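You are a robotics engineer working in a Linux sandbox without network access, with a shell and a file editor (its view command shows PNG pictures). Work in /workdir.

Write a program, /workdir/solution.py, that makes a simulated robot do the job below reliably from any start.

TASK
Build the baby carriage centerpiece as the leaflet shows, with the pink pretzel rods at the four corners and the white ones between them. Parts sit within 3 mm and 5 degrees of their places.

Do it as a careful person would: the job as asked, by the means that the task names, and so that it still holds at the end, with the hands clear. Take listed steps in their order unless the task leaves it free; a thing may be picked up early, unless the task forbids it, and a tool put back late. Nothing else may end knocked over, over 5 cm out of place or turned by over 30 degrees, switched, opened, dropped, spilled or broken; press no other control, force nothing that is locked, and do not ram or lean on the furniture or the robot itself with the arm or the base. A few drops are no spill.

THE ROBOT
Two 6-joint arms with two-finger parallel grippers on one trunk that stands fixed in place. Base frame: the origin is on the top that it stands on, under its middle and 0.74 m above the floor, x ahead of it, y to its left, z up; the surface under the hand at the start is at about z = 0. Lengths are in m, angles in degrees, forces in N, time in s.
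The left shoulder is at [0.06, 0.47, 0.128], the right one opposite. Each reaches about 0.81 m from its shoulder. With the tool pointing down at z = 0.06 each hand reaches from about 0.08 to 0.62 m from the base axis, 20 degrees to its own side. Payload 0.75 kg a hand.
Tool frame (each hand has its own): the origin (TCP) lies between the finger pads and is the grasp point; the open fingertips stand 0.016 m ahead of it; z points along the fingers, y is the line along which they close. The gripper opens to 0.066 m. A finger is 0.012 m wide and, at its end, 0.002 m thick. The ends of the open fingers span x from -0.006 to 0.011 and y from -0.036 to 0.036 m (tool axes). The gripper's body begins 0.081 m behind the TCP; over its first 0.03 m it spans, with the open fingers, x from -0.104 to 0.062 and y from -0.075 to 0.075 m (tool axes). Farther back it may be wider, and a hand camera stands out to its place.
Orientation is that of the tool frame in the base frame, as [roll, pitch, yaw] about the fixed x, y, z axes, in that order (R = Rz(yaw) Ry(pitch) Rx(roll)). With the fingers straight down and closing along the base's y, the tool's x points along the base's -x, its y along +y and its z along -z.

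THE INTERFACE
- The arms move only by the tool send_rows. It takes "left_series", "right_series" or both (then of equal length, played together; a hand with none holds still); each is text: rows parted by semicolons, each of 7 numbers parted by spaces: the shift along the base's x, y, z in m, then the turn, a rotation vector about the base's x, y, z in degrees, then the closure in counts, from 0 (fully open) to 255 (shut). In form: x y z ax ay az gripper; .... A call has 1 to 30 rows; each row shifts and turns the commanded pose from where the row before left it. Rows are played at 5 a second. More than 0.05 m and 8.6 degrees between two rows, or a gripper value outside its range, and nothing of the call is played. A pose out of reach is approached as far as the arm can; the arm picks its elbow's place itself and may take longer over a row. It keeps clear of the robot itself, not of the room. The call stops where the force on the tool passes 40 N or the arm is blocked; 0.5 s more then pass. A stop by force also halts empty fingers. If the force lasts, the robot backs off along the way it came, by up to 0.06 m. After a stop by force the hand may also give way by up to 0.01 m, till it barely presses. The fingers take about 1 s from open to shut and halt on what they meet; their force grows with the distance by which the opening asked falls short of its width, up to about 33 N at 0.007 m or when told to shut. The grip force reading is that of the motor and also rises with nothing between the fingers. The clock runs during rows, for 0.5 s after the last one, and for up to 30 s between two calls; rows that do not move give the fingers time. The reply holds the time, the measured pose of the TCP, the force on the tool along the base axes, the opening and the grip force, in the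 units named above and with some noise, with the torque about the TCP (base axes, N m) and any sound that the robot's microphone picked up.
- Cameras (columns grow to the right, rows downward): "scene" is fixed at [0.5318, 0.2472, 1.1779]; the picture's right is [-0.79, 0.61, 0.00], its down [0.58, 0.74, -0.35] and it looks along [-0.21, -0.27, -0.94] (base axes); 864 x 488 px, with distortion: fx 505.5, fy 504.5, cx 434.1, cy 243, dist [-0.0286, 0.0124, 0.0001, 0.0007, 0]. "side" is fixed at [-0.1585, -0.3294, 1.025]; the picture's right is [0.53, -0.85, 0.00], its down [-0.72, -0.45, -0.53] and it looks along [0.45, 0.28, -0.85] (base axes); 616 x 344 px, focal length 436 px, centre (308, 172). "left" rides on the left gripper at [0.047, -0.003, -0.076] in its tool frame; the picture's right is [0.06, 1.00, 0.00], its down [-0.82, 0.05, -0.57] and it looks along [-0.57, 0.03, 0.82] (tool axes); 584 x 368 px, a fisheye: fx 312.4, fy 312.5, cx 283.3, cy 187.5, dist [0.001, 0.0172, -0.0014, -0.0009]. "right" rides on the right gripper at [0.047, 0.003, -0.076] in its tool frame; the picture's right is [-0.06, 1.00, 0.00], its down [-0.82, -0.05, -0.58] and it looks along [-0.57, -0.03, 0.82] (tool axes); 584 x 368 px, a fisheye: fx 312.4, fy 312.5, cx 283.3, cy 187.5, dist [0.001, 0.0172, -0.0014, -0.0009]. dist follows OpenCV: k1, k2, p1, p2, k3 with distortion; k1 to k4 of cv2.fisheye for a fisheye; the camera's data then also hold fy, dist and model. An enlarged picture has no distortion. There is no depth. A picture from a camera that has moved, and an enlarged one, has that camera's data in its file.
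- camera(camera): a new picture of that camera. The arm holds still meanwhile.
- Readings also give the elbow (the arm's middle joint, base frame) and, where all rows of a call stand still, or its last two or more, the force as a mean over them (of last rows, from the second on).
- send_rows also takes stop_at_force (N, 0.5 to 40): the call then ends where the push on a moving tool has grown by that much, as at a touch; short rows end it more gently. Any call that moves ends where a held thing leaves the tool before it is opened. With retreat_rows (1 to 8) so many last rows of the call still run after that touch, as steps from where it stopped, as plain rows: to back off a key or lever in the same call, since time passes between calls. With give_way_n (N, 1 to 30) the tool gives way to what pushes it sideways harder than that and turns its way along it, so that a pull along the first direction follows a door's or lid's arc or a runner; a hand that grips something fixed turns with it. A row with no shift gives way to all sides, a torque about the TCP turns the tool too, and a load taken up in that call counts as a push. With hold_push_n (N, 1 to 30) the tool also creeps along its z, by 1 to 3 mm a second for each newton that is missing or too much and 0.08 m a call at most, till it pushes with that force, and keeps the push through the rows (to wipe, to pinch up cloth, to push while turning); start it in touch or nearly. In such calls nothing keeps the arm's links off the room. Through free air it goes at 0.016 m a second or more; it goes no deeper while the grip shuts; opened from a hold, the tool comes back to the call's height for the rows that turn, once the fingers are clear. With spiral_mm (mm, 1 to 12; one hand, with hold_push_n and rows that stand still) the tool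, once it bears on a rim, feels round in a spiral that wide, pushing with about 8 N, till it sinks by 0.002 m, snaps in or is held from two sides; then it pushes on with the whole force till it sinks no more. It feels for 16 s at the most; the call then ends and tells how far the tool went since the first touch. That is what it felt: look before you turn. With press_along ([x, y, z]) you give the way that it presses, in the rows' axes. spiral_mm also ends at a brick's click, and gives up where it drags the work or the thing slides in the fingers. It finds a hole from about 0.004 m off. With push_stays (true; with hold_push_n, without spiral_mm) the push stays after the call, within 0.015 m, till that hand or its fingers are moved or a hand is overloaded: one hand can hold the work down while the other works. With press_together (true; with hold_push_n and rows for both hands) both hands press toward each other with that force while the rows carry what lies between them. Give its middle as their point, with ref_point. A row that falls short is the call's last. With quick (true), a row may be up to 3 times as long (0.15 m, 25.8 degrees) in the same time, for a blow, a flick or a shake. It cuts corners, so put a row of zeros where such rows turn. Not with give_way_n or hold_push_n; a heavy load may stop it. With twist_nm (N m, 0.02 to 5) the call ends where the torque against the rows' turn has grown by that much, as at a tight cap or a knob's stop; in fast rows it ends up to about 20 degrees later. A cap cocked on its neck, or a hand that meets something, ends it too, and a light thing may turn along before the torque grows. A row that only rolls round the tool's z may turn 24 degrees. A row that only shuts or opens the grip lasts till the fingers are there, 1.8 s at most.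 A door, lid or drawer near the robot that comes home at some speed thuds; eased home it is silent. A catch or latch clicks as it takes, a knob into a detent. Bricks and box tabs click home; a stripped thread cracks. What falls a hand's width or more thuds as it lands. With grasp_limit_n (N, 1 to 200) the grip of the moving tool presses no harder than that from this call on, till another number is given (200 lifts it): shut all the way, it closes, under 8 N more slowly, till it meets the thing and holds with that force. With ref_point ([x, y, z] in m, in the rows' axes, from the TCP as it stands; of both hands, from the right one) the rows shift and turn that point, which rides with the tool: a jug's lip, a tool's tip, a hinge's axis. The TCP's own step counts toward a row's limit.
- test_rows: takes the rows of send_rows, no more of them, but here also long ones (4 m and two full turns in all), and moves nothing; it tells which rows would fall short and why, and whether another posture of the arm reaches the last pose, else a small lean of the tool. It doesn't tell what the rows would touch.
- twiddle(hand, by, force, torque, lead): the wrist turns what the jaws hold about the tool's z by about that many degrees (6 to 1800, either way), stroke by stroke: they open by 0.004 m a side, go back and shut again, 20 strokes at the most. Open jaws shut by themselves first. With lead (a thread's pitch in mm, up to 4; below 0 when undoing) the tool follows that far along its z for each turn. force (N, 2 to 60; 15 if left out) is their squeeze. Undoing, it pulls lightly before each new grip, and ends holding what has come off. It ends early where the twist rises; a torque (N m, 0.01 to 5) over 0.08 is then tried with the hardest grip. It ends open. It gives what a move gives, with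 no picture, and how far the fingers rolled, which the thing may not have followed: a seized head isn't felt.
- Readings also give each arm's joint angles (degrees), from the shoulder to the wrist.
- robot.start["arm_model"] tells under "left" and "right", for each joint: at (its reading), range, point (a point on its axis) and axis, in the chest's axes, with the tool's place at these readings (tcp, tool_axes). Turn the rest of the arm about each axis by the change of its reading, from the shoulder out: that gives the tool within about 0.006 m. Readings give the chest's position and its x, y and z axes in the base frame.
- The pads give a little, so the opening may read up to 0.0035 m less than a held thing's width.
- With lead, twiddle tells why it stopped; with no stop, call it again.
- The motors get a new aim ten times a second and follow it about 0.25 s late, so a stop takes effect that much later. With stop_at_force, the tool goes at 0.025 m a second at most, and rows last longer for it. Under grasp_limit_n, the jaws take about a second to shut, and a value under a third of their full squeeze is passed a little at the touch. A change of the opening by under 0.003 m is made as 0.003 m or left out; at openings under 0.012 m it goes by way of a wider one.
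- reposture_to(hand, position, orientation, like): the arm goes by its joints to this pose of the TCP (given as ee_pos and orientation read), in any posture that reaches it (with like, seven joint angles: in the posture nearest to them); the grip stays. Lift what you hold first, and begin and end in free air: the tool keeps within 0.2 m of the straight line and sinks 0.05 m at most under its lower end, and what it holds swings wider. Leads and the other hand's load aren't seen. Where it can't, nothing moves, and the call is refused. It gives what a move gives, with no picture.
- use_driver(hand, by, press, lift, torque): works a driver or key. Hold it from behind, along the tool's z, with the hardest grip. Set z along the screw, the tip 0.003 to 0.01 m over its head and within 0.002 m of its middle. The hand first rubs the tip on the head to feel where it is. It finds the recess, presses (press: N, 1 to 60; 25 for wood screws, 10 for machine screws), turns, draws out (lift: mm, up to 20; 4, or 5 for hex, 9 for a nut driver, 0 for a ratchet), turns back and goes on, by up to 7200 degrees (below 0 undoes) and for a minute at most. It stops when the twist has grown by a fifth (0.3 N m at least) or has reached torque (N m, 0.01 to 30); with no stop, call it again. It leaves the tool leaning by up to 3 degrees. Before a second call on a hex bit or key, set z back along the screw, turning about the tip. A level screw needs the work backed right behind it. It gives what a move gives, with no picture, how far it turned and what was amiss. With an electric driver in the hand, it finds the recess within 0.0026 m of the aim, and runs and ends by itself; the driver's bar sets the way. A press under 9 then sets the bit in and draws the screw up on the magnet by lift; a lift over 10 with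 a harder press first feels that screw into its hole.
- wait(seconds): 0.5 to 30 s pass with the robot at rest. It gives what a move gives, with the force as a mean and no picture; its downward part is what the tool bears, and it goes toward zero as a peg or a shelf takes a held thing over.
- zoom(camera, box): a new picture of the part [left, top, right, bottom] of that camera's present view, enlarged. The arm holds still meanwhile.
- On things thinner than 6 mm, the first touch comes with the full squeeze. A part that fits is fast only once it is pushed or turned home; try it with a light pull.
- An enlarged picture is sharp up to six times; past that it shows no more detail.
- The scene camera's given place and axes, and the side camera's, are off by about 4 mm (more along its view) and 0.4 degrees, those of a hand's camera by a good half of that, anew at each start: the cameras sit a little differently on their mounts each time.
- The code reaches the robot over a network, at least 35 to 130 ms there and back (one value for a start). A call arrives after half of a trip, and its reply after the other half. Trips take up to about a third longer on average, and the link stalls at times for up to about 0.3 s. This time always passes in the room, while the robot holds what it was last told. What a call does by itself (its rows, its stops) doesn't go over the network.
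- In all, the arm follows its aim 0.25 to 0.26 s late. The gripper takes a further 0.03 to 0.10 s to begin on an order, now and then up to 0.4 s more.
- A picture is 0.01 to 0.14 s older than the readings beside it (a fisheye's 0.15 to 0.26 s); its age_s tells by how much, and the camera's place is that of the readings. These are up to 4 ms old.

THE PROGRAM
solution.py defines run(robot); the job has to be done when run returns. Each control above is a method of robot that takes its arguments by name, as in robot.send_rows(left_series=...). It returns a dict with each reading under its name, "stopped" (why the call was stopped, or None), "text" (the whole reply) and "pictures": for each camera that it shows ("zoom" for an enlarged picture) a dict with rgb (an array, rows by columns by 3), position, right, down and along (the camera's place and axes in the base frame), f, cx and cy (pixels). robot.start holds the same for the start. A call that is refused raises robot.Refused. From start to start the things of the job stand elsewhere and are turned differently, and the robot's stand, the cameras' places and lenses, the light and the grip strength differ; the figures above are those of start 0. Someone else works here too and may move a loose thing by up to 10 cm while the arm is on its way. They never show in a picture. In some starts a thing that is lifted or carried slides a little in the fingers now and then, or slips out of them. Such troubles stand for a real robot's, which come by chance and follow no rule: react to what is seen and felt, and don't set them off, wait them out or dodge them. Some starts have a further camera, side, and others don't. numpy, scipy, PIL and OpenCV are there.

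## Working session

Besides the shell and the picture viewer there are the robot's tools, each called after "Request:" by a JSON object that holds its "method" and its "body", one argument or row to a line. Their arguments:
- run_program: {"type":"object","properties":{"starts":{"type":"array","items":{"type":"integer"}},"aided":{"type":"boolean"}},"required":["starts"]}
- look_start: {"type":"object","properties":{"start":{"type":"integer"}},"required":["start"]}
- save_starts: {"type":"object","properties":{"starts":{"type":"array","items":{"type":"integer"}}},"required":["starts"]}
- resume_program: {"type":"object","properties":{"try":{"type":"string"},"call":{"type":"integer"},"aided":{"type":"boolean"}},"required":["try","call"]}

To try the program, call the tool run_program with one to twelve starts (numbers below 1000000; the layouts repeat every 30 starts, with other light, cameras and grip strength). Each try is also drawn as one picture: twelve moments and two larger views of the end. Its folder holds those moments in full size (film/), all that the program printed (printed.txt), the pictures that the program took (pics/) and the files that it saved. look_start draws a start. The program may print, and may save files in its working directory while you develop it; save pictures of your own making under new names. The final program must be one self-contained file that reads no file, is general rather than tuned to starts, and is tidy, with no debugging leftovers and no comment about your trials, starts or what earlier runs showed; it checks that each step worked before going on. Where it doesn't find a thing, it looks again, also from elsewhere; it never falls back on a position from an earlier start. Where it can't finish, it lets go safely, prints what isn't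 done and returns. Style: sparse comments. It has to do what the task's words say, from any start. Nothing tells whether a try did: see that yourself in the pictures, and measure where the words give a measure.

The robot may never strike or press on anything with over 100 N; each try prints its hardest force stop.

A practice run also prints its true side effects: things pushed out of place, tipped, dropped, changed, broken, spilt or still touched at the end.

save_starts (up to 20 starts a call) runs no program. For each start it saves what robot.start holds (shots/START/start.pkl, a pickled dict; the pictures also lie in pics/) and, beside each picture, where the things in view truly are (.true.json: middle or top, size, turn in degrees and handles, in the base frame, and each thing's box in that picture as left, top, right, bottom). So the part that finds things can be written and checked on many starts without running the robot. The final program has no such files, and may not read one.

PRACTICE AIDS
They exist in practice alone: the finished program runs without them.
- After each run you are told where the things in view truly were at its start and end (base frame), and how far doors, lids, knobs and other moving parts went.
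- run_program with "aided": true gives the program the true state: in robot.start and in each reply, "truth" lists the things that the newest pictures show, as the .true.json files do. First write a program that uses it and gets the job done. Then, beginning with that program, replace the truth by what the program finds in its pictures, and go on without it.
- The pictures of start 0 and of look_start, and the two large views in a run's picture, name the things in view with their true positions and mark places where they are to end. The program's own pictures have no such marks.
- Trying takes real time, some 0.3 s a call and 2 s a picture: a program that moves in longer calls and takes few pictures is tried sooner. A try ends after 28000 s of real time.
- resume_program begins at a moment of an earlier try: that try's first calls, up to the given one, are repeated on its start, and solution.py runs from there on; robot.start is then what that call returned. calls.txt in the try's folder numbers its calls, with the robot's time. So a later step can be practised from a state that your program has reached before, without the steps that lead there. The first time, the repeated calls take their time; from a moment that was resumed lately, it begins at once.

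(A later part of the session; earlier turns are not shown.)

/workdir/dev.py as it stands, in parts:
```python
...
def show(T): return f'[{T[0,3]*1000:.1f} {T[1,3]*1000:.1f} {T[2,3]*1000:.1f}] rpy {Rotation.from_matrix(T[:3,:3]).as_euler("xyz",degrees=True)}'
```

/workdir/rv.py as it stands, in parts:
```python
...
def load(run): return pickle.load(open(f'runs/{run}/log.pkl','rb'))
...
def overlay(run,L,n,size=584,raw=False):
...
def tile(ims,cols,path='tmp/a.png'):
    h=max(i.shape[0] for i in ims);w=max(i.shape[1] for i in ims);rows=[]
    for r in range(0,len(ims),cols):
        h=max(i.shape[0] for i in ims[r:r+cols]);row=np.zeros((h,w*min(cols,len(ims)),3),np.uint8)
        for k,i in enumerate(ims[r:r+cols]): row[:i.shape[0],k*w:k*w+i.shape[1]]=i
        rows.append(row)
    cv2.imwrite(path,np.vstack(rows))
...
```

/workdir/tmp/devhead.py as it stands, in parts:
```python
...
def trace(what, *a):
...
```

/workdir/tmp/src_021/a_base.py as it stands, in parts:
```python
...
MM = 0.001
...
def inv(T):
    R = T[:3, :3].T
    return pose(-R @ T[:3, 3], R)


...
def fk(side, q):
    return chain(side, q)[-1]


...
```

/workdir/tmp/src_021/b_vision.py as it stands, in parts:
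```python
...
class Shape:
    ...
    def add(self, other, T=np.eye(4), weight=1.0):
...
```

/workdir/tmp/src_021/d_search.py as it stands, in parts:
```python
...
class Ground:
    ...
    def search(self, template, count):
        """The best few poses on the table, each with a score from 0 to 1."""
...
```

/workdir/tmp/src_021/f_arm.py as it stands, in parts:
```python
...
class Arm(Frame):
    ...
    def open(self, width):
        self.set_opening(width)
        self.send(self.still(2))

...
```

View /workdir/tmp/a.png

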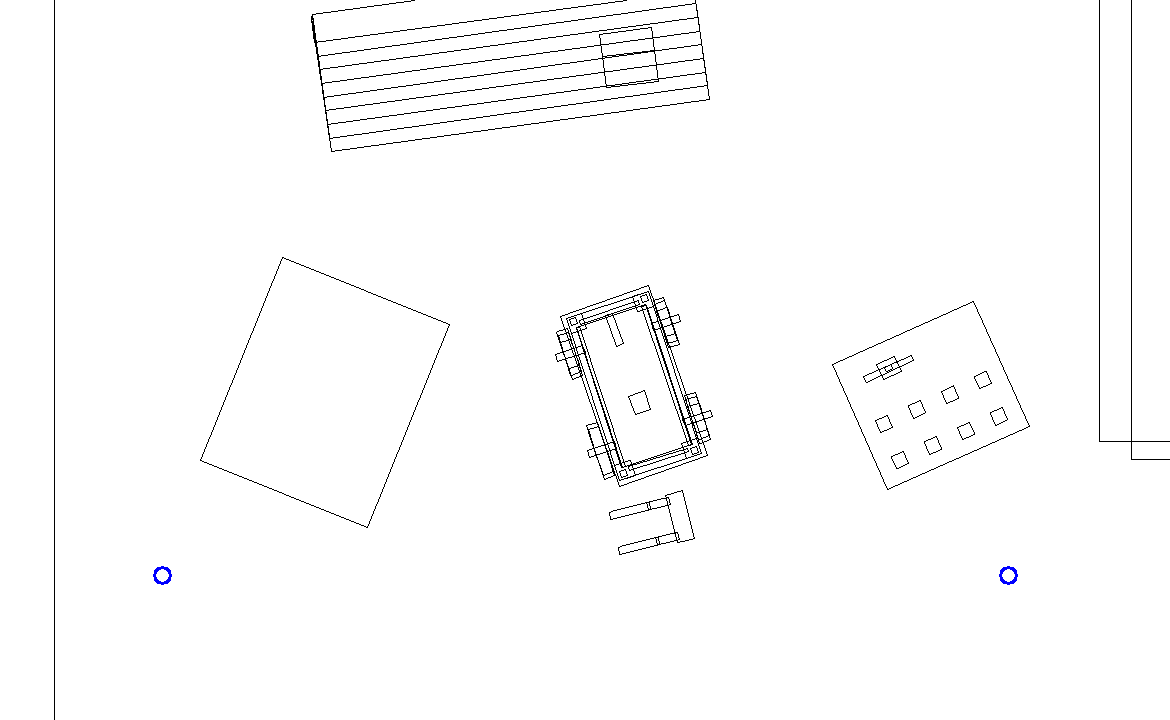

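```bash
cd /workdir && grep -E "survey|locate|census|refind" runs/021_start77/trace.txt | head -40 | cut -c1-160; cat src/d_search.py; sed -n 1,60p rv.py | head -70
```

```text
6 14s survey scene chassis 0.8
7 14s survey scene panel rack 0.75
10 14s survey scene rod rack 0.61
11 14s survey scene deck 0.93
12 14s survey scene leaflet 0.91
13 14s survey scene hood 0.64
14 14s survey scene handle 0.89
603 1070s refind scene hood 0.63
1132 1988s refind scene hood 0.62
1141 1988s refind scene hood 0.52
1146 1988s refind scene hood 0.58


# ---------------------------------------------------------------- searching a picture for things on the table

CELL, LEVEL = 0.0025, 0.008
TINTS = {TEAL: (0, -1, 0), PINK: (0, 0.45, -0.8), WHITE: (0.6, 0, -0.4)}


class Template:
    """Edge and colour samples of a shape as seen from above."""

    def __init__(self, shape):
        centre, radius = shape.bounds
        self.centre, self.radius = np.r_[centre[:2], 0], np.linalg.norm((shape.corners() - centre)[:, :2], axis=1).max()
        eye = self.centre + (0.001, 0.002, 3.0)
        view = View(dict(rgb=np.zeros((1600, 1600, 3), np.uint8), position=eye, right=EX, down=-EY, along=-EZ, f=8000, cx=800, cy=800))
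        e = Edges(shape, np.eye(4), view, step=8)
        rows = np.flatnonzero(np.abs(e.along[:, 2]) < 0.9)
        rows = rows[np.unique(np.linspace(0, len(rows) - 1, 110).astype(int))]
        self.edges = [(p - self.centre, np.arctan2(n[1], n[0]), tuple(CONTRAST[a, b]))
                      for p, n, a, b in zip(e.P[rows], e.across[rows], *e.paint[:, rows])]
        spots = self.centre + np.c_[np.random.default_rng(0).uniform(-radius, radius, (6000, 2)), np.zeros(6000)]
        t, paint, _ = shape.cast(eye, unit(spots - eye))
        hits = eye + unit(spots - eye) * np.minimum(t, 9)[:, None] - self.centre
        self.spots = [(hits[i], p) for p in TINTS for i in np.flatnonzero(paint == p)[:min(24, (paint == p).sum() // 3)]]


class Ground:
    """A picture laid out on level planes over a patch of the table."""

    def __init__(self, view, low, high):
        self.view, self.eye, self.low, self.high = view, view.T, low, high
        c = np.log(view.rgb.astype(np.float32) + 24) @ OPPONENTS
        self.colours = cv2.GaussianBlur(c, (0, 0), max(0.5, 0.4 * CELL * view.f / max(view.T[2, 3], 0.2)))

    def plane(self, xs, ys, z):
        """The colours on a plane, and their gradients."""
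        X, Y = np.meshgrid(xs, ys, indexing='ij')
        self.view.T = self.eye
        uv = self.view.pixels(np.c_[X.ravel(), Y.ravel(), np.full(X.size, z)]).reshape(X.shape + (2,))
        c = cv2.remap(self.colours, uv.astype(np.float32), None, cv2.INTER_LINEAR, borderMode=cv2.BORDER_REPLICATE)
        seen = self.view.inside(uv, 1)
        gx, gy = (cv2.Sobel(c, -1, i, 1 - i, ksize=3, scale=1 / (8 * 0.03)) * seen[..., None] for i in (0, 1))
        return (c - np.median(c[seen][::7], 0) if seen.any() else c) * seen[..., None], gx, gy

    @staticmethod
    def edge_map(gx, gy, sector, contrast):
        c, s = float(np.cos(sector * np.pi / 12)), float(np.sin(sector * np.pi / 12))
        across, along = gx * c + gy * s, gx * s - gy * c
        g = np.maximum(cv2.transform(across * across - 3 * along * along, np.ones((1, 3))), 0)
        if any(contrast):
            g *= cv2.transform(across, np.array([contrast], float)) > 0
        return cv2.dilate((g / (g + 2) * 255).astype(np.uint8), np.ones((2, 2), np.uint8))

    def search(self, template, count):
        """The best few poses on the table, each with a score from 0 to 1."""
        m, found = int(template.radius / CELL) + 2, []
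        xs, ys = (np.arange(a - m * CELL, b + m * CELL, CELL) for a, b in zip(self.low, self.high))
        nx, ny = len(xs) - 2 * m, len(ys) - 2 * m
        yaws = np.linspace(0, 2 * np.pi, int(np.clip(template.radius / CELL * 3.2, 36, 150)), endpoint=False)
        scores = np.zeros((len(yaws), nx, ny), np.uint16)

        def vote(k, p, layer):
            i, j = m + np.round(rot(EZ * yaws[k])[:2] @ p / CELL).astype(int)
            scores[k] += layer[i:i + nx, j:j + ny]

        for level in {round(p[2] / LEVEL) for p, *_ in template.edges + template.spots}:
            (colours, gx, gy), maps = self.plane(xs, ys, level * LEVEL), {}
            for p, angle, contrast in [e for e in template.edges if round(e[0][2] / LEVEL) == level]:
                for k, yaw in enumerate(yaws):
                    key = round((angle + yaw) / np.pi * 12) % (24 if any(contrast) else 12), contrast
                    if key not in maps:
                        maps[key] = self.edge_map(gx, gy, *key)
                    vote(k, p, maps[key])
            for p, paint in [s for s in template.spots if round(s[0][2] / LEVEL) == level]:
                if paint not in maps:
                    maps[paint] = (np.clip(colours @ np.float32(TINTS[paint]) / 0.4, 0, 1) * 255).astype(np.uint8)
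                for k in range(len(yaws)):
                    vote(k, p, maps[paint])
        for _ in range(count):
            k, i, j = np.unravel_index(scores.argmax(), scores.shape)
            T = flat(xs[i + m], ys[j + m], yaws[k]) @ pose(-template.centre)
            found.append((scores[k, i, j] / (255 * len(template.edges + template.spots)), T))
            near = (k + np.arange(-(len(yaws) // 14), len(yaws) // 14 + 1)) % len(yaws)
            scores[near, max(i - 6, 0):i + 7, max(j - 6, 0):j + 7] = 0
        return found
"""./py rv.py RUN n1 n2 ... [s=scale c=cols]: overlays of the fits made on those pictures"""
from dev import *
KINDS={k.name:k for k in globals().values() if isinstance(k,Kind)}
def load(run): return pickle.load(open(f'runs/{run}/log.pkl','rb'))
def picn(run,L,n):
    fs=sorted((f for f in glob.glob(f'runs/{run}/pics/*.png') if not os.path.basename(f).startswith('000')),key=lambda f:int(os.path.basename(f).split('_')[0]))
    ns=[e[1] for e in L if e[0]=='call' and e[2] in('camera','zoom')]
    return lv(fs[len(fs)-len(ns)+ns.index(n)])
def overlay(run,L,n,size=584,raw=False):
    n=max(e[1] for e in L if e[0]=='call' and e[2] in('camera','zoom') and e[1]<=n)
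    v=picn(run,L,n);fs=[e[2] for e in L if e[0] in('fit','locate') and e[1]==n];sc=size/v.size[0]
    im=cv2.resize(v.rgb[:,:,::-1].copy(),None,fx=sc,fy=sc,interpolation=cv2.INTER_AREA if sc<1 else cv2.INTER_CUBIC);txt=f'{n}'
    for k,f in enumerate(fs):
        v.T=f['camT'];col=[(255,0,0),(0,200,0),(0,0,255),(255,0,255),(0,255,255)][k%5]
        txt+=f" {f['kind'][:7]} {f['support']:.2f}/{f['count']}"
        if raw: continue
        oth=[(KINDS[nm].shape,T.astype(float)) for j,(nm,T) in enumerate(f['things']) if j!=f['idx']]+[(hand_mask(a[2]),fk(s,a[0]+a[1])) for s,a in f['arms'].items()]
        for p in Edges(KINDS[f['kind']].shape,f['T'],v,oth,step=5/sc).uv: cv2.circle(im,tuple(int(x) for x in((p+.5)*sc-.5)*16),14,col,-1,cv2.LINE_AA,4)
    cv2.putText(im,txt,(3,14),0,.45,(0,0,0),3);cv2.putText(im,txt,(3,14),0,.45,(0,255,255),1)
    return im
def tile(ims,cols,path='tmp/a.png'):
    h=max(i.shape[0] for i in ims);w=max(i.shape[1] for i in ims);rows=[]
    for r in range(0,len(ims),cols):
        h=max(i.shape[0] for i in ims[r:r+cols]);row=np.zeros((h,w*min(cols,len(ims)),3),np.uint8)
        for k,i in enumerate(ims[r:r+cols]): row[:i.shape[0],k*w:k*w+i.shape[1]]=i
        rows.append(row)
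    cv2.imwrite(path,np.vstack(rows))
if __name__=='__main__':
    if os.path.exists('tmp/a.png'): os.remove('tmp/a.png')
    o=dict(a.split('=') for a in sys.argv[1:] if '=' in a);ims=[]
    for a in sys.argv[1:]:
        if 'start' in a: run=a;L=load(run)
        elif '=' not in a: ims.append(overlay(run,L,int(a),int(o.get('s',500)),'raw' in o))
    tile(ims,int(o.get('c',3)))
```

```bash
cd /workdir && cat > tmp/t62.py <<'E'
from rv import *
run='021_start77';L=load(run)
ims=[]
for n in (13,603,1132,1146):
    ims.append(overlay(run,L,n,620,True))
tile(ims,2)
for e in L:
    if e[0]=='locate' and e[2]['kind']=='hood': print(e[1],round(e[2]['support'],2),e[2]['count'],show(e[2]['T']))
E
rm -f tmp/a.png; ./py tmp/t62.py; for k in chassis "panel rack" "rod rack" deck leaflet hood handle; do echo -n "$k: "; cat runs/0{15,16,20,21}_*/trace.txt | grep "survey .* $k [0-9]" | awk '{print $NF}' | sort -n | tr '\n' ' '; echo; done
```

```text
13 0.16 107 [628.1 -61.9 -2.7] rpy [  0.17   0.32 178.84]
13 0.26 108 [632.7 -80.3 -2.1] rpy [   0.38    0.16 -172.57]
13 0.64 98 [598.9 -51.9 31.1] rpy [-59.19  89.62 -51.71]
13 0.27 58 [629.4 -32.3 -2.5] rpy [  0.28   0.32 175.78]
603 0.33 106 [631.4 -52.9 0.5] rpy [   0.31    0.06 -171.17]
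603 0.39 48 [642.6 -84.7 2.7] rpy [   0.07   -0.13 -176.06]
603 0.63 96 [601.9 -58.4 31.3] rpy [-97.89  89.93 -90.56]
603 0.17 40 [606.0 -84.1 29.3] rpy [-101.8    89.86  -95.78]
1129 0.3 80 [631.4 -54.9 -1.6] rpy [   0.28    0.09 -174.51]
1129 0.21 108 [635.1 -90.7 -0.7] rpy [   0.09   -0.05 -171.08]
1129 0.62 95 [601.0 -53.2 31.0] rpy [-102.34   89.96  -95.42]
1129 0.31 47 [632.3 -34.2 -2.5] rpy [  0.03   0.08 172.67]
1130 0.27 362 [591.7 49.9 4.9] rpy [-0.03  0.33  8.31]
1131 0.27 64 [611.0 -110.1 31.2] rpy [-123.52   89.87 -110.5 ]
1131 0.23 85 [640.6 -105.8 1.7] rpy [  -0.02   -0.11 -177.44]
1131 0.23 359 [609.2 -106.6 1.3] rpy [0.43 0.76 8.16]
1131 0.42 207 [619.5 -110.4 -1.8] rpy [-0.14 -1.46 84.94]
1132 0.18 335 [597.8 -5.4 1.8] rpy [ 0.16  0.37 17.62]
1134 0.3 74 [631.9 -57.5 -1.3] rpy [   0.11    0.01 -172.8 ]
1134 0.37 54 [640.7 -87.5 2.7] rpy [ -0.01  -0.04 177.23]
1134 0.31 36 [603.7 -69.9 27.0] rpy [112.33  89.91 118.17]
1134 0.38 40 [636.4 -38.0 2.7] rpy [   0.01   -0.08 -173.38]
1135 0.2 117 [636.5 -101.5 -1.5] rpy [   0.04    0.09 -167.18]
1135 0.2 195 [615.0 -107.5 -1.2] rpy [-0.29  0.02 76.76]
1135 0.22 361 [609.7 -106.9 0.6] rpy [0.41 0.58 8.31]
1136 0.27 361 [591.9 50.0 4.8] rpy [ 0.02 -0.11  8.09]
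1137 0.27 261 [599.0 -7.3 -6.1] rpy [0.65 0.18 8.53]
1138 0.35 201 [553.1 -98.0 29.4] rpy [-92.75  -5.23 -96.25]
1138 0.25 491 [574.5 -84.9 26.1] rpy [  6.43 -57.13  77.39]
1138 0.19 445 [589.4 -112.6 35.7] rpy [  90.66    0.26 -172.26]
1138 0.28 535 [571.4 -78.0 31.3] rpy [  -5.96  -49.61 -165.13]
1139 0.22 169 [608.0 -26.6 25.2] rpy [84.23 -3.64  3.22]
1139 0.17 379 [581.4 -29.4 29.5] rpy [-80.26   0.89 175.93]
1139 0.52 186 [574.1 -57.3 27.8] rpy [82.29  2.74 96.31]
1139 0.15 458 [589.6 -70.4 29.3] rpy [  86.94    2.61 -160.17]
1140 0.2 408 [576.4 -48.9 35.6] rpy [  95.36   -0.37 -179.38]
1140 0.17 492 [588.6 -58.7 20.5] rpy [ -6.76 -53.05  -2.57]
1140 0.27 369 [594.7 8.1 9.4] rpy [10.47 -1.49 17.24]
1140 0.24 329 [620.7 -12.9 28.2] rpy [-72.29  13.34  86.45]
1141 0.12 450 [572.2 25.7 32.6] rpy [  86.15    0.84 -160.62]
1141 0.15 464 [601.9 -2.5 29.4] rpy [-77.34   7.64  51.14]
1141 0.21 403 [571.6 4.4 35.4] rpy [  91.14   -0.76 -172.83]
1141 0.48 489 [588.5 45.1 35.9] rpy [-26.04 -74.07  29.69]
1143 0.35 75 [631.0 -54.1 -0.3] rpy [   0.43    0.04 -172.87]
1143 0.25 91 [633.8 -80.8 -1.4] rpy [   0.25   -0.   -173.31]
1143 0.61 98 [600.8 -58.1 32.3] rpy [-139.76   89.97 -132.54]
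1143 0.37 41 [636.5 -38.6 2.7] rpy [   0.04   -0.09 -173.46]
1144 0.19 129 [635.9 -101.9 1.3] rpy [   0.2     0.04 -169.2 ]
1144 0.44 222 [618.5 -110.3 -1.2] rpy [-0.17 -1.67 84.39]
1144 0.22 47 [612.5 -108.8 31.9] rpy [-141.68   89.86 -124.42]
1145 0.3 292 [593.2 49.6 -0.0] rpy [0.43 0.9  5.92]
1146 0.22 328 [596.6 -3.7 -2.5] rpy [0.32 0.21 8.27]
1146 0.21 274 [594.7 -34.7 1.9] rpy [  0.31  -0.27 -96.32]
chassis: 0.77 0.78 0.78 0.78 0.78 0.79 0.79 0.79 0.79 0.79 0.79 0.8 0.8 0.8 0.8 0.8 0.82 0.82 0.82 0.82 0.82 0.83 0.83 0.84 0.84 0.84 0.84 0.84 0.85 0.85 0.86 0.87 
panel rack: 0.73 0.74 0.74 0.75 0.75 0.75 0.75 0.76 0.76 0.76 0.76 0.76 0.76 0.76 0.77 0.77 0.77 0.77 0.77 0.77 0.78 0.78 0.78 0.78 0.79 0.79 0.79 0.8 0.8 0.8 0.8 0.8 
rod rack: 0.44 0.5 0.55 0.56 0.58 0.59 0.59 0.6 0.6 0.61 0.61 0.61 0.61 0.61 0.61 0.62 0.62 0.62 0.63 0.63 0.63 0.64 0.64 0.65 0.65 0.66 0.66 0.66 0.66 0.67 0.67 0.68 0.69 0.72 
deck: 0.84 0.85 0.89 0.89 0.9 0.9 0.9 0.91 0.91 0.91 0.91 0.91 0.92 0.92 0.92 0.92 0.93 0.93 0.93 0.93 0.93 0.93 0.93 0.93 0.93 0.94 0.94 0.94 0.94 0.94 0.94 0.95 
leaflet: 0.72 0.74 0.81 0.83 0.87 0.87 0.87 0.87 0.88 0.89 0.89 0.89 0.9 0.9 0.9 0.91 0.91 0.91 0.91 0.91 0.91 0.91 0.92 0.92 0.92 0.94 0.94 0.96 0.96 0.96 0.99 0.99 
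hood: 0.64 0.68 0.71 0.72 0.79 0.81 0.82 0.87 0.87 0.88 0.88 0.88 0.89 0.89 0.89 0.89 0.9 0.9 0.9 0.9 0.9 0.9 0.9 0.9 0.9 0.91 0.91 0.92 0.92 0.92 0.92 0.93 
handle: 0.27 0.41 0.5 0.52 0.71 0.72 0.78 0.81 0.82 0.84 0.88 0.88 0.89 0.89 0.9 0.9 0.9 0.9 0.9 0.9 0.9 0.9 0.9 0.9 0.9 0.91 0.91 0.91 0.91 0.92 0.92 0.92 0.92 0.92 0.93 
```

View /workdir/tmp/a.png

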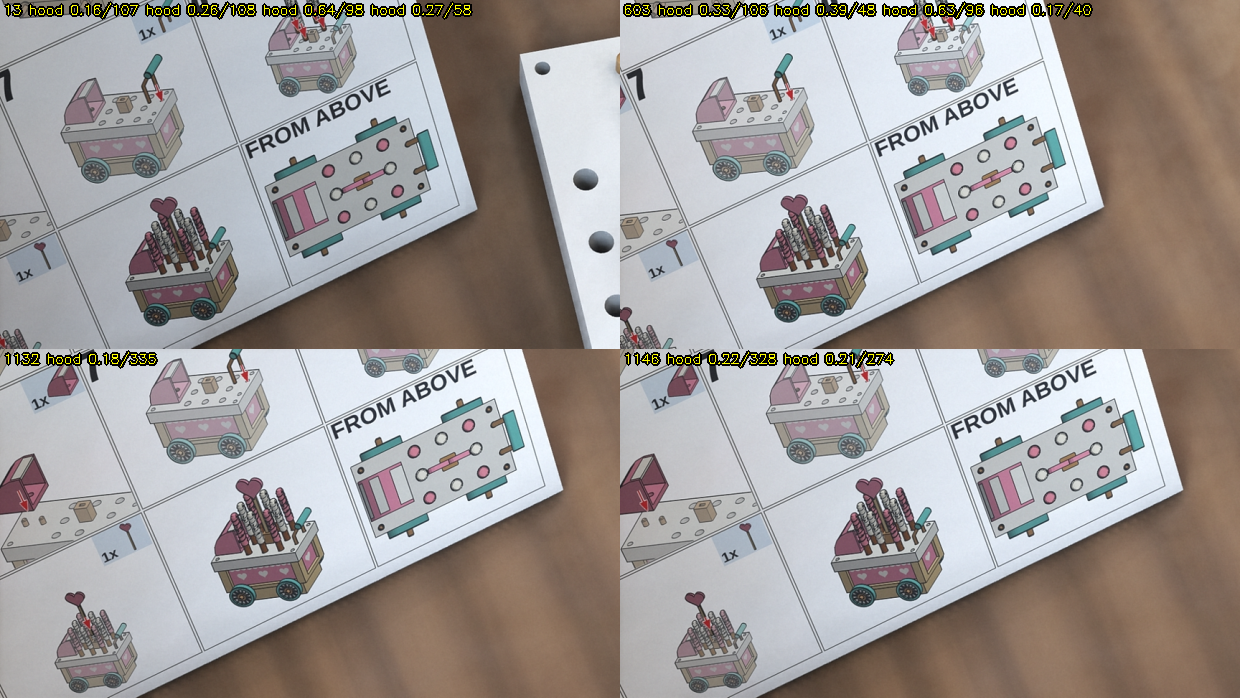

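```bash
cd /workdir && grep -h -A3 "TROUBLE the .* not where" runs/021_*/trace.txt | grep -E "moved by|TROUBLE" | cut -c1-120; cat > tmp/t59.py <<'E'
from rv import *
import re
for d in sorted(glob.glob('runs/02[01]_*')):
    run=d[5:];L=load(run)
    lines=[l for l in open(d+'/trace.txt') if ' fit ' not in l]
    last=None;done=set();after=False
    for l in lines:
        if ' watch ' in l: last=l
        if re.search(' (plan|touch up) ',l): after='sign' in l
        if 'inspect sign' in l and last and last not in done and after:
            done.add(last);n=int(last.split()[0]);m=int(l.split()[0])
            calls=[e for e in L if e[0]=='call' and n<e[1]<=m and e[2]=='send_rows']
            side='left' if 'left_series' in calls[0][3] else 'right'
            f=[e[2] for e in L if e[0]=='fit' and e[1]<=n and e[2]['kind']=='sign'][-1];S=f['T'];a=f['arms'][side];T=fk(side,a[0]+a[1])
            g=inv(S)@T
            print(run,n,'pre',re.findall(r'\[([^\]]*)\]',last)[3],'tcp',g[:3,3]/MM,'back',-g[:3,2],'w',[round(c[4][side+'_gripper_width']/MM,1) for c in calls if side+'_series' in c[3]][:5],'->',re.findall(r'\[([^\]]*)\]',l)[0].split()[3:5])
E
./py tmp/t59.py | cut -c1-200; cat tmp/devhead.py
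```

```text
25 41s TROUBLE the chassis is not where it was
29 52s moved by [ 26.74 -65.07   0.02  -0.1    0.01  -1.12]
28 59s TROUBLE the rod rack is not where it was
35 80s moved by [ 0.03  0.76  0.52  0.04  0.07 -0.09]
27 46s TROUBLE the chassis is not where it was
31 56s moved by [74.4  61.34 -0.08 -0.04  0.    1.2 ]
26 44s TROUBLE the chassis is not where it was
30 54s moved by [-19.26  67.77  -0.12  -0.07   0.02  -0.03]
020_start61 990 pre 0.86 0.01 0.37 tcp [  1.22  -2.15 147.28] back [ 0.87 -0.    0.49] w [27.0, 27.0, 27.0] -> ['0.21', '2.65']
020_start61 1015 pre  0.47 -0.27  0.05 tcp [  2.46  -0.22 146.26] back [ 0.5  -0.    0.87] w [27.0, 27.0] -> ['1.63', '2.79']
020_start61 1041 pre -0.25  0.21 -0.04 tcp [  2.84  -0.31 145.91] back [ 0.51 -0.01  0.86] w [27.0, 27.0] -> ['0.1', '0.03']
020_start64 1179 pre -0.26 -0.1   0.27 tcp [ -3.78   0.14 143.85] back [-0.76 -0.    0.65] w [27.4, 27.4] -> ['-0.01', '-2.84']
020_start64 1204 pre -0.12  0.23 -0.21 tcp [ -3.57  -0.11 148.66] back [-0.26 -0.01  0.96] w [27.2, 27.2] -> ['0.16', '-2.83']
020_start64 1230 pre -0.46  0.08 -0.12 tcp [ -4.07  -0.09 147.09] back [-0.26 -0.01  0.97] w [27.0, 27.0] -> ['-1.', '2.74']
020_start64 1284 pre  0.31 -0.26  0.13 tcp [ -3.65  -0.11 144.74] back [-0.76 -0.    0.65] w [27.2, 27.2, 27.2] -> ['-0.23', '0.06']
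020_start66 1443 pre -0.23  0.43  0.3  tcp [ -4.47   0.02 144.97] back [-0.61  0.    0.79] w [27.3, 27.3] -> ['0.78', '2.68']
020_start66 1468 pre  0.09 -0.24 -0.09 tcp [ -3.29   0.19 150.33] back [-0.27  0.01  0.96] w [27.3, 27.3] -> ['0.17', '-2.83']
020_start66 1496 pre -0.09  0.08  0.01 tcp [  3.19  -0.1  150.99] back [-0.26 -0.    0.97] w [27.3, 27.3] -> ['0.33', '0.42']
020_start68 1062 pre -0.16 -0.13 -0.27 tcp [  4.02   0.03 152.24] back [-0.73 -0.    0.68] w [27.4, 27.4, 66.0] -> ['0.08', '-0.28']
020_start69 1146 pre -0.01 -0.12 -0.08 tcp [ -4.89   0.1  153.84] back [0.86 0.   0.51] w [27.4, 27.4] -> ['-0.05', '0.01']
020_start74 1002 pre -0.29 -0.09  0.13 tcp [ -2.14   0.05 141.19] back [-0.88 -0.01  0.47] w [27.1, 27.1] -> ['0.04', '0.28']
020_start79 1040 pre -0.04  0.44 -0.15 tcp [ -2.98   0.32 145.12] back [-0.76  0.    0.65] w [27.3, 27.3] -> ['-0.17', '-2.85']
020_start79 1066 pre -0.05  0.28  0.06 tcp [  2.76  -0.01 152.11] back [-0.5  -0.    0.87] w [27.3, 27.3] -> ['2.14', '0.']
020_start79 1089 pre -0.04 -0.31 -0.07 tcp [  3.49  -0.   151.45] back [-0.51 -0.01  0.86] w [27.3, 27.3] -> ['-0.21', '-0.16']
021_start60 1050 pre  0.1  -0.24  0.43 tcp [  2.44   0.11 146.44] back [ 0.71 -0.    0.7 ] w [6.2, 27.2, 27.2] -> ['-2.24', '-2.81']
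021_start60 1078 pre -0.11  0.07  0.11 tcp [  3.52  -0.31 147.47] back [ 0.5  -0.    0.87] w [6.1, 27.1, 27.1] -> ['-0.82', '1.31']
021_start60 1107 pre -0.78  0.15 -0.06 tcp [  2.76  -0.7  148.18] back [ 0.5  -0.02  0.87] w [6.7, 26.6, 26.6, 26.6] -> ['0.28', '2.7']
021_start60 1161 pre -0.1   0.07  0.38 tcp [  3.57  -0.13 146.05] back [ 0.72 -0.    0.69] w [6.7, 6.7, 26.6, 26.6] -> ['2.12', '0.07']
021_start60 1191 pre  0.04 -0.13 -0.09 tcp [  3.92  -0.25 149.23] back [0.5  0.01 0.86] w [6.1, 27.1, 27.1] -> ['0.15', '0.13']
021_start62 1176 pre -0.06  0.84  0.2  tcp [ -2.74   0.23 143.62] back [-0.76  0.    0.66] w [6.7, 26.7, 26.7, 26.7] -> ['2.31', '-1.91']
021_start62 1204 pre  0.22 -0.22  0.   tcp [  2.89   0.08 150.9 ] back [-0.5   0.    0.87] w [6.7, 26.7, 26.7] -> ['0.17', '-2.88']
021_start62 1228 pre  0.21 -0.53  0.11 tcp [  3.07   0.13 149.56] back [-0.5   0.    0.87] w [6.7, 26.7, 26.7] -> ['1.66', '-0.02']
021_start63 1200 pre -0.2   0.1   0.01 tcp [  2.14  -0.14 138.41] back [0.98 0.   0.2 ] w [6.0, 27.0, 27.0] -> ['0.18', '-0.15']
021_start65 888 pre -0.05 -0.16 -0.06 tcp [  1.92  -0.01 147.88] back [0.71 0.01 0.71] w [6.7, 6.7, 26.7, 26.7] -> ['-2.29', '-0.19']
021_start65 916 pre -0.14  0.04  0.32 tcp [  1.51  -0.1  146.8 ] back [ 0.5  -0.    0.87] w [6.7, 6.7, 26.7, 26.7] -> ['0.1', '2.67']
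021_start65 944 pre  0.36 -0.18  0.1  tcp [  2.94  -0.17 147.16] back [ 0.5  -0.    0.87] w [6.2, 27.1, 27.1, 27.1] -> ['0.86', '-2.7']
021_start65 1009 pre -0.38 -0.16 -0.   tcp [  2.76   0.18 146.9 ] back [0.73 0.   0.68] w [6.0, 26.9, 26.9] -> ['-2.23', '-2.99']
021_start65 1037 pre -0.03 -0.04  0.24 tcp [  3.23  -0.06 147.41] back [ 0.49 -0.01  0.87] w [6.2, 27.1, 27.1] -> ['0.', '-0.55']
021_start65 1206 pre -0.01 -0.09 -0.09 tcp [  2.65  -0.21 148.15] back [ 0.5  -0.01  0.86] w [6.7, 6.7, 26.7, 26.7] -> ['-0.37', '-2.61']
021_start65 1247 pre -0.04 -0.26 -0.09 tcp [  1.43  -0.09 147.7 ] back [ 0.71 -0.    0.71] w [6.7, 6.7, 26.7, 26.7] -> ['-0.64', '-1.71']
021_start70 1122 pre  0.02 -0.05  0.03 tcp [ -0.53  -0.23 151.14] back [ 0.71 -0.    0.7 ] w [6.8, 6.8, 26.7, 26.7] -> ['0.83', '0.34']
021_start71 958 pre -1.11  0.29  1.31 tcp [ -5.     0.91 153.65] back [ 0.7  -0.03  0.71] w [5.9, 27.0, 27.0, 27.0] -> ['-0.02', '-2.9']
021_start71 984 pre -0.02 -0.76 -0.15 tcp [ -2.58   0.04 152.95] back [0.52 0.   0.86] w [5.9, 27.0, 27.0] -> ['0.03', '-0.1']
021_start72 1054 pre  0.14 -0.35 -0.22 tcp [ -1.84   0.04 147.94] back [-0.5  -0.    0.87] w [6.7, 6.7, 26.9, 26.9] -> ['-1.79', '-0.06']
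021_start72 1078 pre  0.01  0.12 -0.44 tcp [  3.6   -0.01 150.3 ] back [-0.26 -0.    0.97] w [6.7, 6.7, 26.9, 26.9] -> ['0.15', '-0.16']
021_start73 991 pre  0.29 -0.39  0.15 tcp [ -3.04  -0.23 148.24] back [-0.52 -0.01  0.85] w [6.7, 26.6, 26.6] -> ['0.13', '2.64']
021_start73 1018 pre -0.21  0.08  0.01 tcp [  2.55   0.14 151.21] back [-0.26  0.01  0.97] w [6.7, 26.6, 26.6] -> ['-1.69', '-2.56']
021_start73 1044 pre -0.03  0.19 -0.05 tcp [  2.85   0.02 150.02] back [-0.26 -0.    0.97] w [6.1, 27.2, 27.2] -> ['-2.1', '2.69']
021_start73 1100 pre  0.28 -0.22  0.41 tcp [ -1.6   -0.01 147.42] back [-0.52 -0.01  0.85] w [6.7, 26.6, 26.6] -> ['0.', '-0.13']
021_start75 1155 pre 0.01 0.18 0.   tcp [ -2.52  -0.15 149.21] back [-0.7  -0.01  0.71] w [6.7, 26.7, 26.7] -> ['0.02', '-2.71']
021_start75 1181 pre  0.18 -0.05  0.11 tcp [  4.15  -0.07 150.04] back [-0.5   0.    0.86] w [6.7, 26.7, 26.7] -> ['2.37', '1.25']
021_start75 1206 pre -0.1  -0.08 -0.07 tcp [  2.69  -0.14 153.1 ] back [-0.5  -0.01  0.86] w [6.7, 26.7, 26.7, 26.7] -> ['1.81', '0.05']
021_start76 952 pre  0.5  -0.57  0.09 tcp [  2.13   0.13 153.23] back [-0.73 -0.    0.68] w [6.8, 6.8, 26.7, 26.7] -> ['0.27', '1.01']
021_start77 1086 pre  0.42 -0.14  0.26 tcp [  2.49  -0.12 150.12] back [-0.91 -0.    0.4 ] w [6.6, 26.7, 26.7] -> ['-2.19', '0.09']
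021_start77 1114 pre 0.32 0.12 0.35 tcp [ -2.81  -0.18 143.58] back [-0.5   0.    0.86] w [6.6, 26.7, 26.7] -> ['-0.2', '0.55']
021_start78 961 pre  0.02 -0.15  0.1  tcp [  0.79  -0.05 146.13] back [0.79 0.   0.61] w [6.3, 27.3, 27.3] -> ['0.01', '-1.56']
021_start78 1024 pre -0.17  0.15  0.08 tcp [ -1.87   0.07 150.98] back [0.51 0.01 0.86] w [6.1, 27.1, 27.1] -> ['0.02', '2.85']
021_start78 1048 pre -0.12  0.25 -0.08 tcp [ -3.87   0.14 149.67] back [0.26 0.01 0.97] w [6.3, 27.3, 27.3] -> ['-1.51', '0.53']


# ================= development only
import pickle, time, os
LOG = []; OUT = open('trace.txt', 'w', buffering=1)
class Spy:
    def __init__(s, robot): s.robot, s.start, s.Refused, s.n, s.clock = robot, robot.start, robot.Refused, 0, 0
    def __getattr__(s, name):
        def call(**kw):
            s.n += 1
            r = getattr(s.robot, name)(**kw)
            s.clock = r.get('clock', s.clock)
            LOG.append(('call', s.n, name, kw, {k: v for k, v in r.items() if k != 'pictures'}))
            if r.get('stopped'): print(s.n, 'STOPPED', r['stopped'][:90], file=OUT)
            return r
        return call
SPY = [None]; WORLD = [None]
def trace(what, *a):
    n = SPY[0].n
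    if what in ('fit', 'locate'):
        view, thing, fit, shape, others, blur = a
        w = WORLD[0]
        LOG.append((what, n, dict(cam=view.name, camT=view.T.copy(), kind=getattr(thing, 'kind', thing).name, idx=w.things.index(thing) if what == 'fit' else -1,
            prior=thing.T.copy() if what == 'fit' else None, T=fit.T, support=fit.support, count=fit.count, blur=blur, info=getattr(fit, 'info', None), pull=getattr(fit, 'pull', None),
            things=[(t.kind.name, t.T.astype(np.float32)) for t in w.things],
            arms={k: (x.q.copy(), x.offset.copy(), x.width, x.camera.local.copy()) for k, x in w.arms.items()})))
    elif what == 'log':
        LOG.append((a[0], n, a[1:]))
    else:
        with np.printoptions(precision=2, suppress=True, linewidth=200):
            print(n, f'{SPY[0].clock:.0f}s', what, *[round(x, 2) if isinstance(x, float) else x for x in a], file=OUT)
_init = World.__init__
def _init2(self, robot):
    WORLD[0] = self; _init(self, robot)
World.__init__ = _init2
_read = Arm.read
def _read2(self, reply):
    before = self.q.copy(); _read(self, reply)
    LOG.append(('arm', SPY[0].n, self.side, before, self.q.copy(), None if self.aim is None else self.aim.copy(), self.held.kind.name if self.held else None))
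Arm.read = _read2
main = run
def run(robot):
    SPY[0] = Spy(robot); t0 = time.time()
    try: main(SPY[0])
    finally:
        pickle.dump(LOG, open('log.pkl', 'wb')); print(f'real {time.time()-t0:.0f}s cpu {time.process_time():.0f}s calls {SPY[0].n}')
```

```bash
cd /workdir && for s in 78 76 65 62 75; do echo == $s; grep -E "inspect sign|touch up|plan sign|plan .* rod .*" runs/021_start$s/trace.txt | awk '/plan sign/{f=1} f' | cut -c1-120; done; rm -f tmp/a.png; ./py rv.py 021_start78 961 1024 1048 021_start63 1200 s=700 c=2 raw=1
```

```text
== 78
862 1472s plan sign right 0.31 [20.  0. 26.] tilt 45.0
967 1591s inspect sign True [ 0.09  0.03 -0.32  0.01 -1.56  0.07] 2.22 1.56 doubt 0.2
980 1605s inspect sign True [ 0.03 -0.43  1.14  0.08 -1.49  0.04] 2.5 1.49 doubt 0.41
984 1615s inspect sign True [-0.14 -0.53 -0.37  0.09 -1.43  0.13] 2.36 1.44 doubt 0.25
1003 1615s touch up sign 0.05 -0.28 0.49
1029 1668s inspect sign True [-0.15  0.27 -0.51  0.02  2.85  0.14] 4.08 2.85 doubt 0.26
1032 1673s inspect sign True [-0.31  0.   -0.61 -0.13  2.92 -0.21] 4.02 2.93 doubt 0.19
1032 1673s touch up sign 0.02 -0.61 0.31
1053 1698s inspect sign True [ 0.04 -0.07 -0.62 -1.51  0.53  0.07] 2.32 1.6 doubt 0.17
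1067 1720s inspect sign True [ 0.17 -0.43 -0.4  -1.24  0.08  0.04] 1.43 1.24 doubt 0.22
== 76
909 1552s plan sign right 0.31 [20.  0. 26.] tilt 45.0
959 1614s inspect sign True [-0.09 -0.03 -0.91  0.27  1.01 -0.26] 1.47 1.08 doubt 0.24
974 1644s inspect sign True [ 0.01  0.7  -0.99  0.47  0.91  0.01] 1.36 1.02 doubt 0.25
== 65
855 1530s plan sign right 0.42 [20.  0. 26.] tilt 45.0
894 1599s inspect sign True [-0.26 -0.15 -0.93 -2.29 -0.19 -0.06] 3.3 2.3 doubt 0.3
898 1609s inspect sign True [-1.1  -1.17 -0.94 -2.68  0.17 -0.08] 2.92 2.68 doubt 0.25
898 1609s touch up sign 0.05 -0.94 1.6
922 1640s inspect sign True [-0.57  0.17 -0.98  0.1   2.67  0.09] 3.38 2.67 doubt 0.35
925 1646s inspect sign True [-0.53  0.21 -0.78  0.23  2.67  0.03] 3.44 2.68 doubt 0.21
925 1646s touch up sign 0.05 -0.78 0.57
950 1680s inspect sign True [-0.25 -0.18 -0.95  0.86 -2.7  -0.02] 4.49 2.83 doubt 0.32
953 1686s inspect sign True [-0.22  0.08 -1.21  0.91 -2.58  0.11] 4.25 2.74 doubt 0.23
953 1686s plan sign right 0.42 [20.  0. 26.] tilt 45.0
1014 1762s inspect sign True [ 0.86 -0.66 -0.87 -2.23 -2.99 -0.15] 4.45 3.73 doubt 0.18
1017 1767s inspect sign True [ 0.75 -1.3  -0.83 -2.42 -2.94 -0.26] 4.28 3.82 doubt 0.18
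1017 1767s touch up sign 0.05 -0.83 1.5
1042 1802s inspect sign True [-0.58 -0.06 -1.2   0.   -0.55  0.  ] 1.4 0.55 doubt 0.29
1064 1840s inspect sign True [-0.17  0.19 -1.18  0.03 -0.74  0.07] 1.28 0.75 doubt 0.33
1124 1955s touch up white rod 1.45 12.31 0.8
1164 2043s inspect sign True [-0.75  1.12 -0.79  2.63  2.79  0.14] 4.38 3.84 doubt 0.19
1168 2054s inspect sign True [-0.94  0.53 -1.24  2.23  2.89 -0.17] 4.35 3.66 doubt 0.24
1188 2054s touch up sign 0.05 -0.84 1.0
1212 2096s inspect sign True [-0.09  0.22 -1.   -0.37 -2.61 -0.  ] 4.03 2.63 doubt 0.47
1215 2102s inspect sign True [ 0.41  0.32 -0.81 -0.25 -2.93 -0.15] 3.99 2.94 doubt 0.21
1215 2102s plan sign right 0.31 [20.  0. 26.] tilt 45.0
1253 2153s inspect sign True [-0.42  0.06 -0.62 -0.64 -1.71 -0.01] 3.13 1.83 doubt 0.5
1268 2174s inspect sign True [-0.36  0.46 -0.34 -0.89 -1.82  0.23] 3.53 2.04 doubt 0.35
== 62
1066 1906s plan sign right 0.35 [20.  0. 26.] tilt 45.0
1182 2038s inspect sign True [ 0.2   0.91 -0.57  2.31 -1.91 -0.12] 3.65 3.0 doubt 0.25
1185 2044s inspect sign True [ 0.22  0.63 -0.63  2.22 -1.88 -0.04] 3.7 2.91 doubt 0.21
1185 2044s touch up sign 0.05 -0.63 0.67
1209 2078s inspect sign True [ 0.61  0.12 -0.54  0.17 -2.88  0.04] 3.67 2.89 doubt 0.24
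1212 2082s inspect sign True [ 0.66 -0.11 -0.51  0.09 -2.87  0.03] 3.61 2.88 doubt 0.19
1212 2082s touch up sign 0.05 -0.51 0.67
1233 2108s inspect sign True [-0.35  0.26 -0.73  1.66 -0.02  0.03] 2.24 1.66 doubt 0.22
1251 2125s inspect sign True [-0.26  0.44 -0.92  1.76  0.02 -0.07] 2.18 1.76 doubt 0.14
== 75
1079 1865s plan sign right 0.4 [20.  0. 26.] tilt 45.0
1160 1964s inspect sign True [ 0.19 -0.21 -0.18  0.02 -2.71  0.01] 3.84 2.71 doubt 0.3
1163 1970s inspect sign True [ 0.51  0.06 -0.31  0.18 -2.87  0.07] 3.75 2.87 doubt 0.2
1163 1970s touch up sign 0.05 -0.31 0.51
1186 2002s inspect sign True [ 0.01  0.5  -0.32  2.37  1.25  0.17] 3.54 2.68 doubt 0.18
1189 2007s inspect sign True [-0.01  0.68 -0.35  2.34  1.29  0.25] 3.38 2.68 doubt 0.17
1189 2007s touch up sign 0.05 -0.35 0.68
1212 2036s inspect sign True [ 0.18  0.31 -0.48  1.81  0.05 -1.68] 2.38 2.47 doubt 0.2
1224 2046s inspect sign True [ 0.04  0.3  -0.57  1.56  0.12 -1.56] 2.03 2.21 doubt 0.25
```

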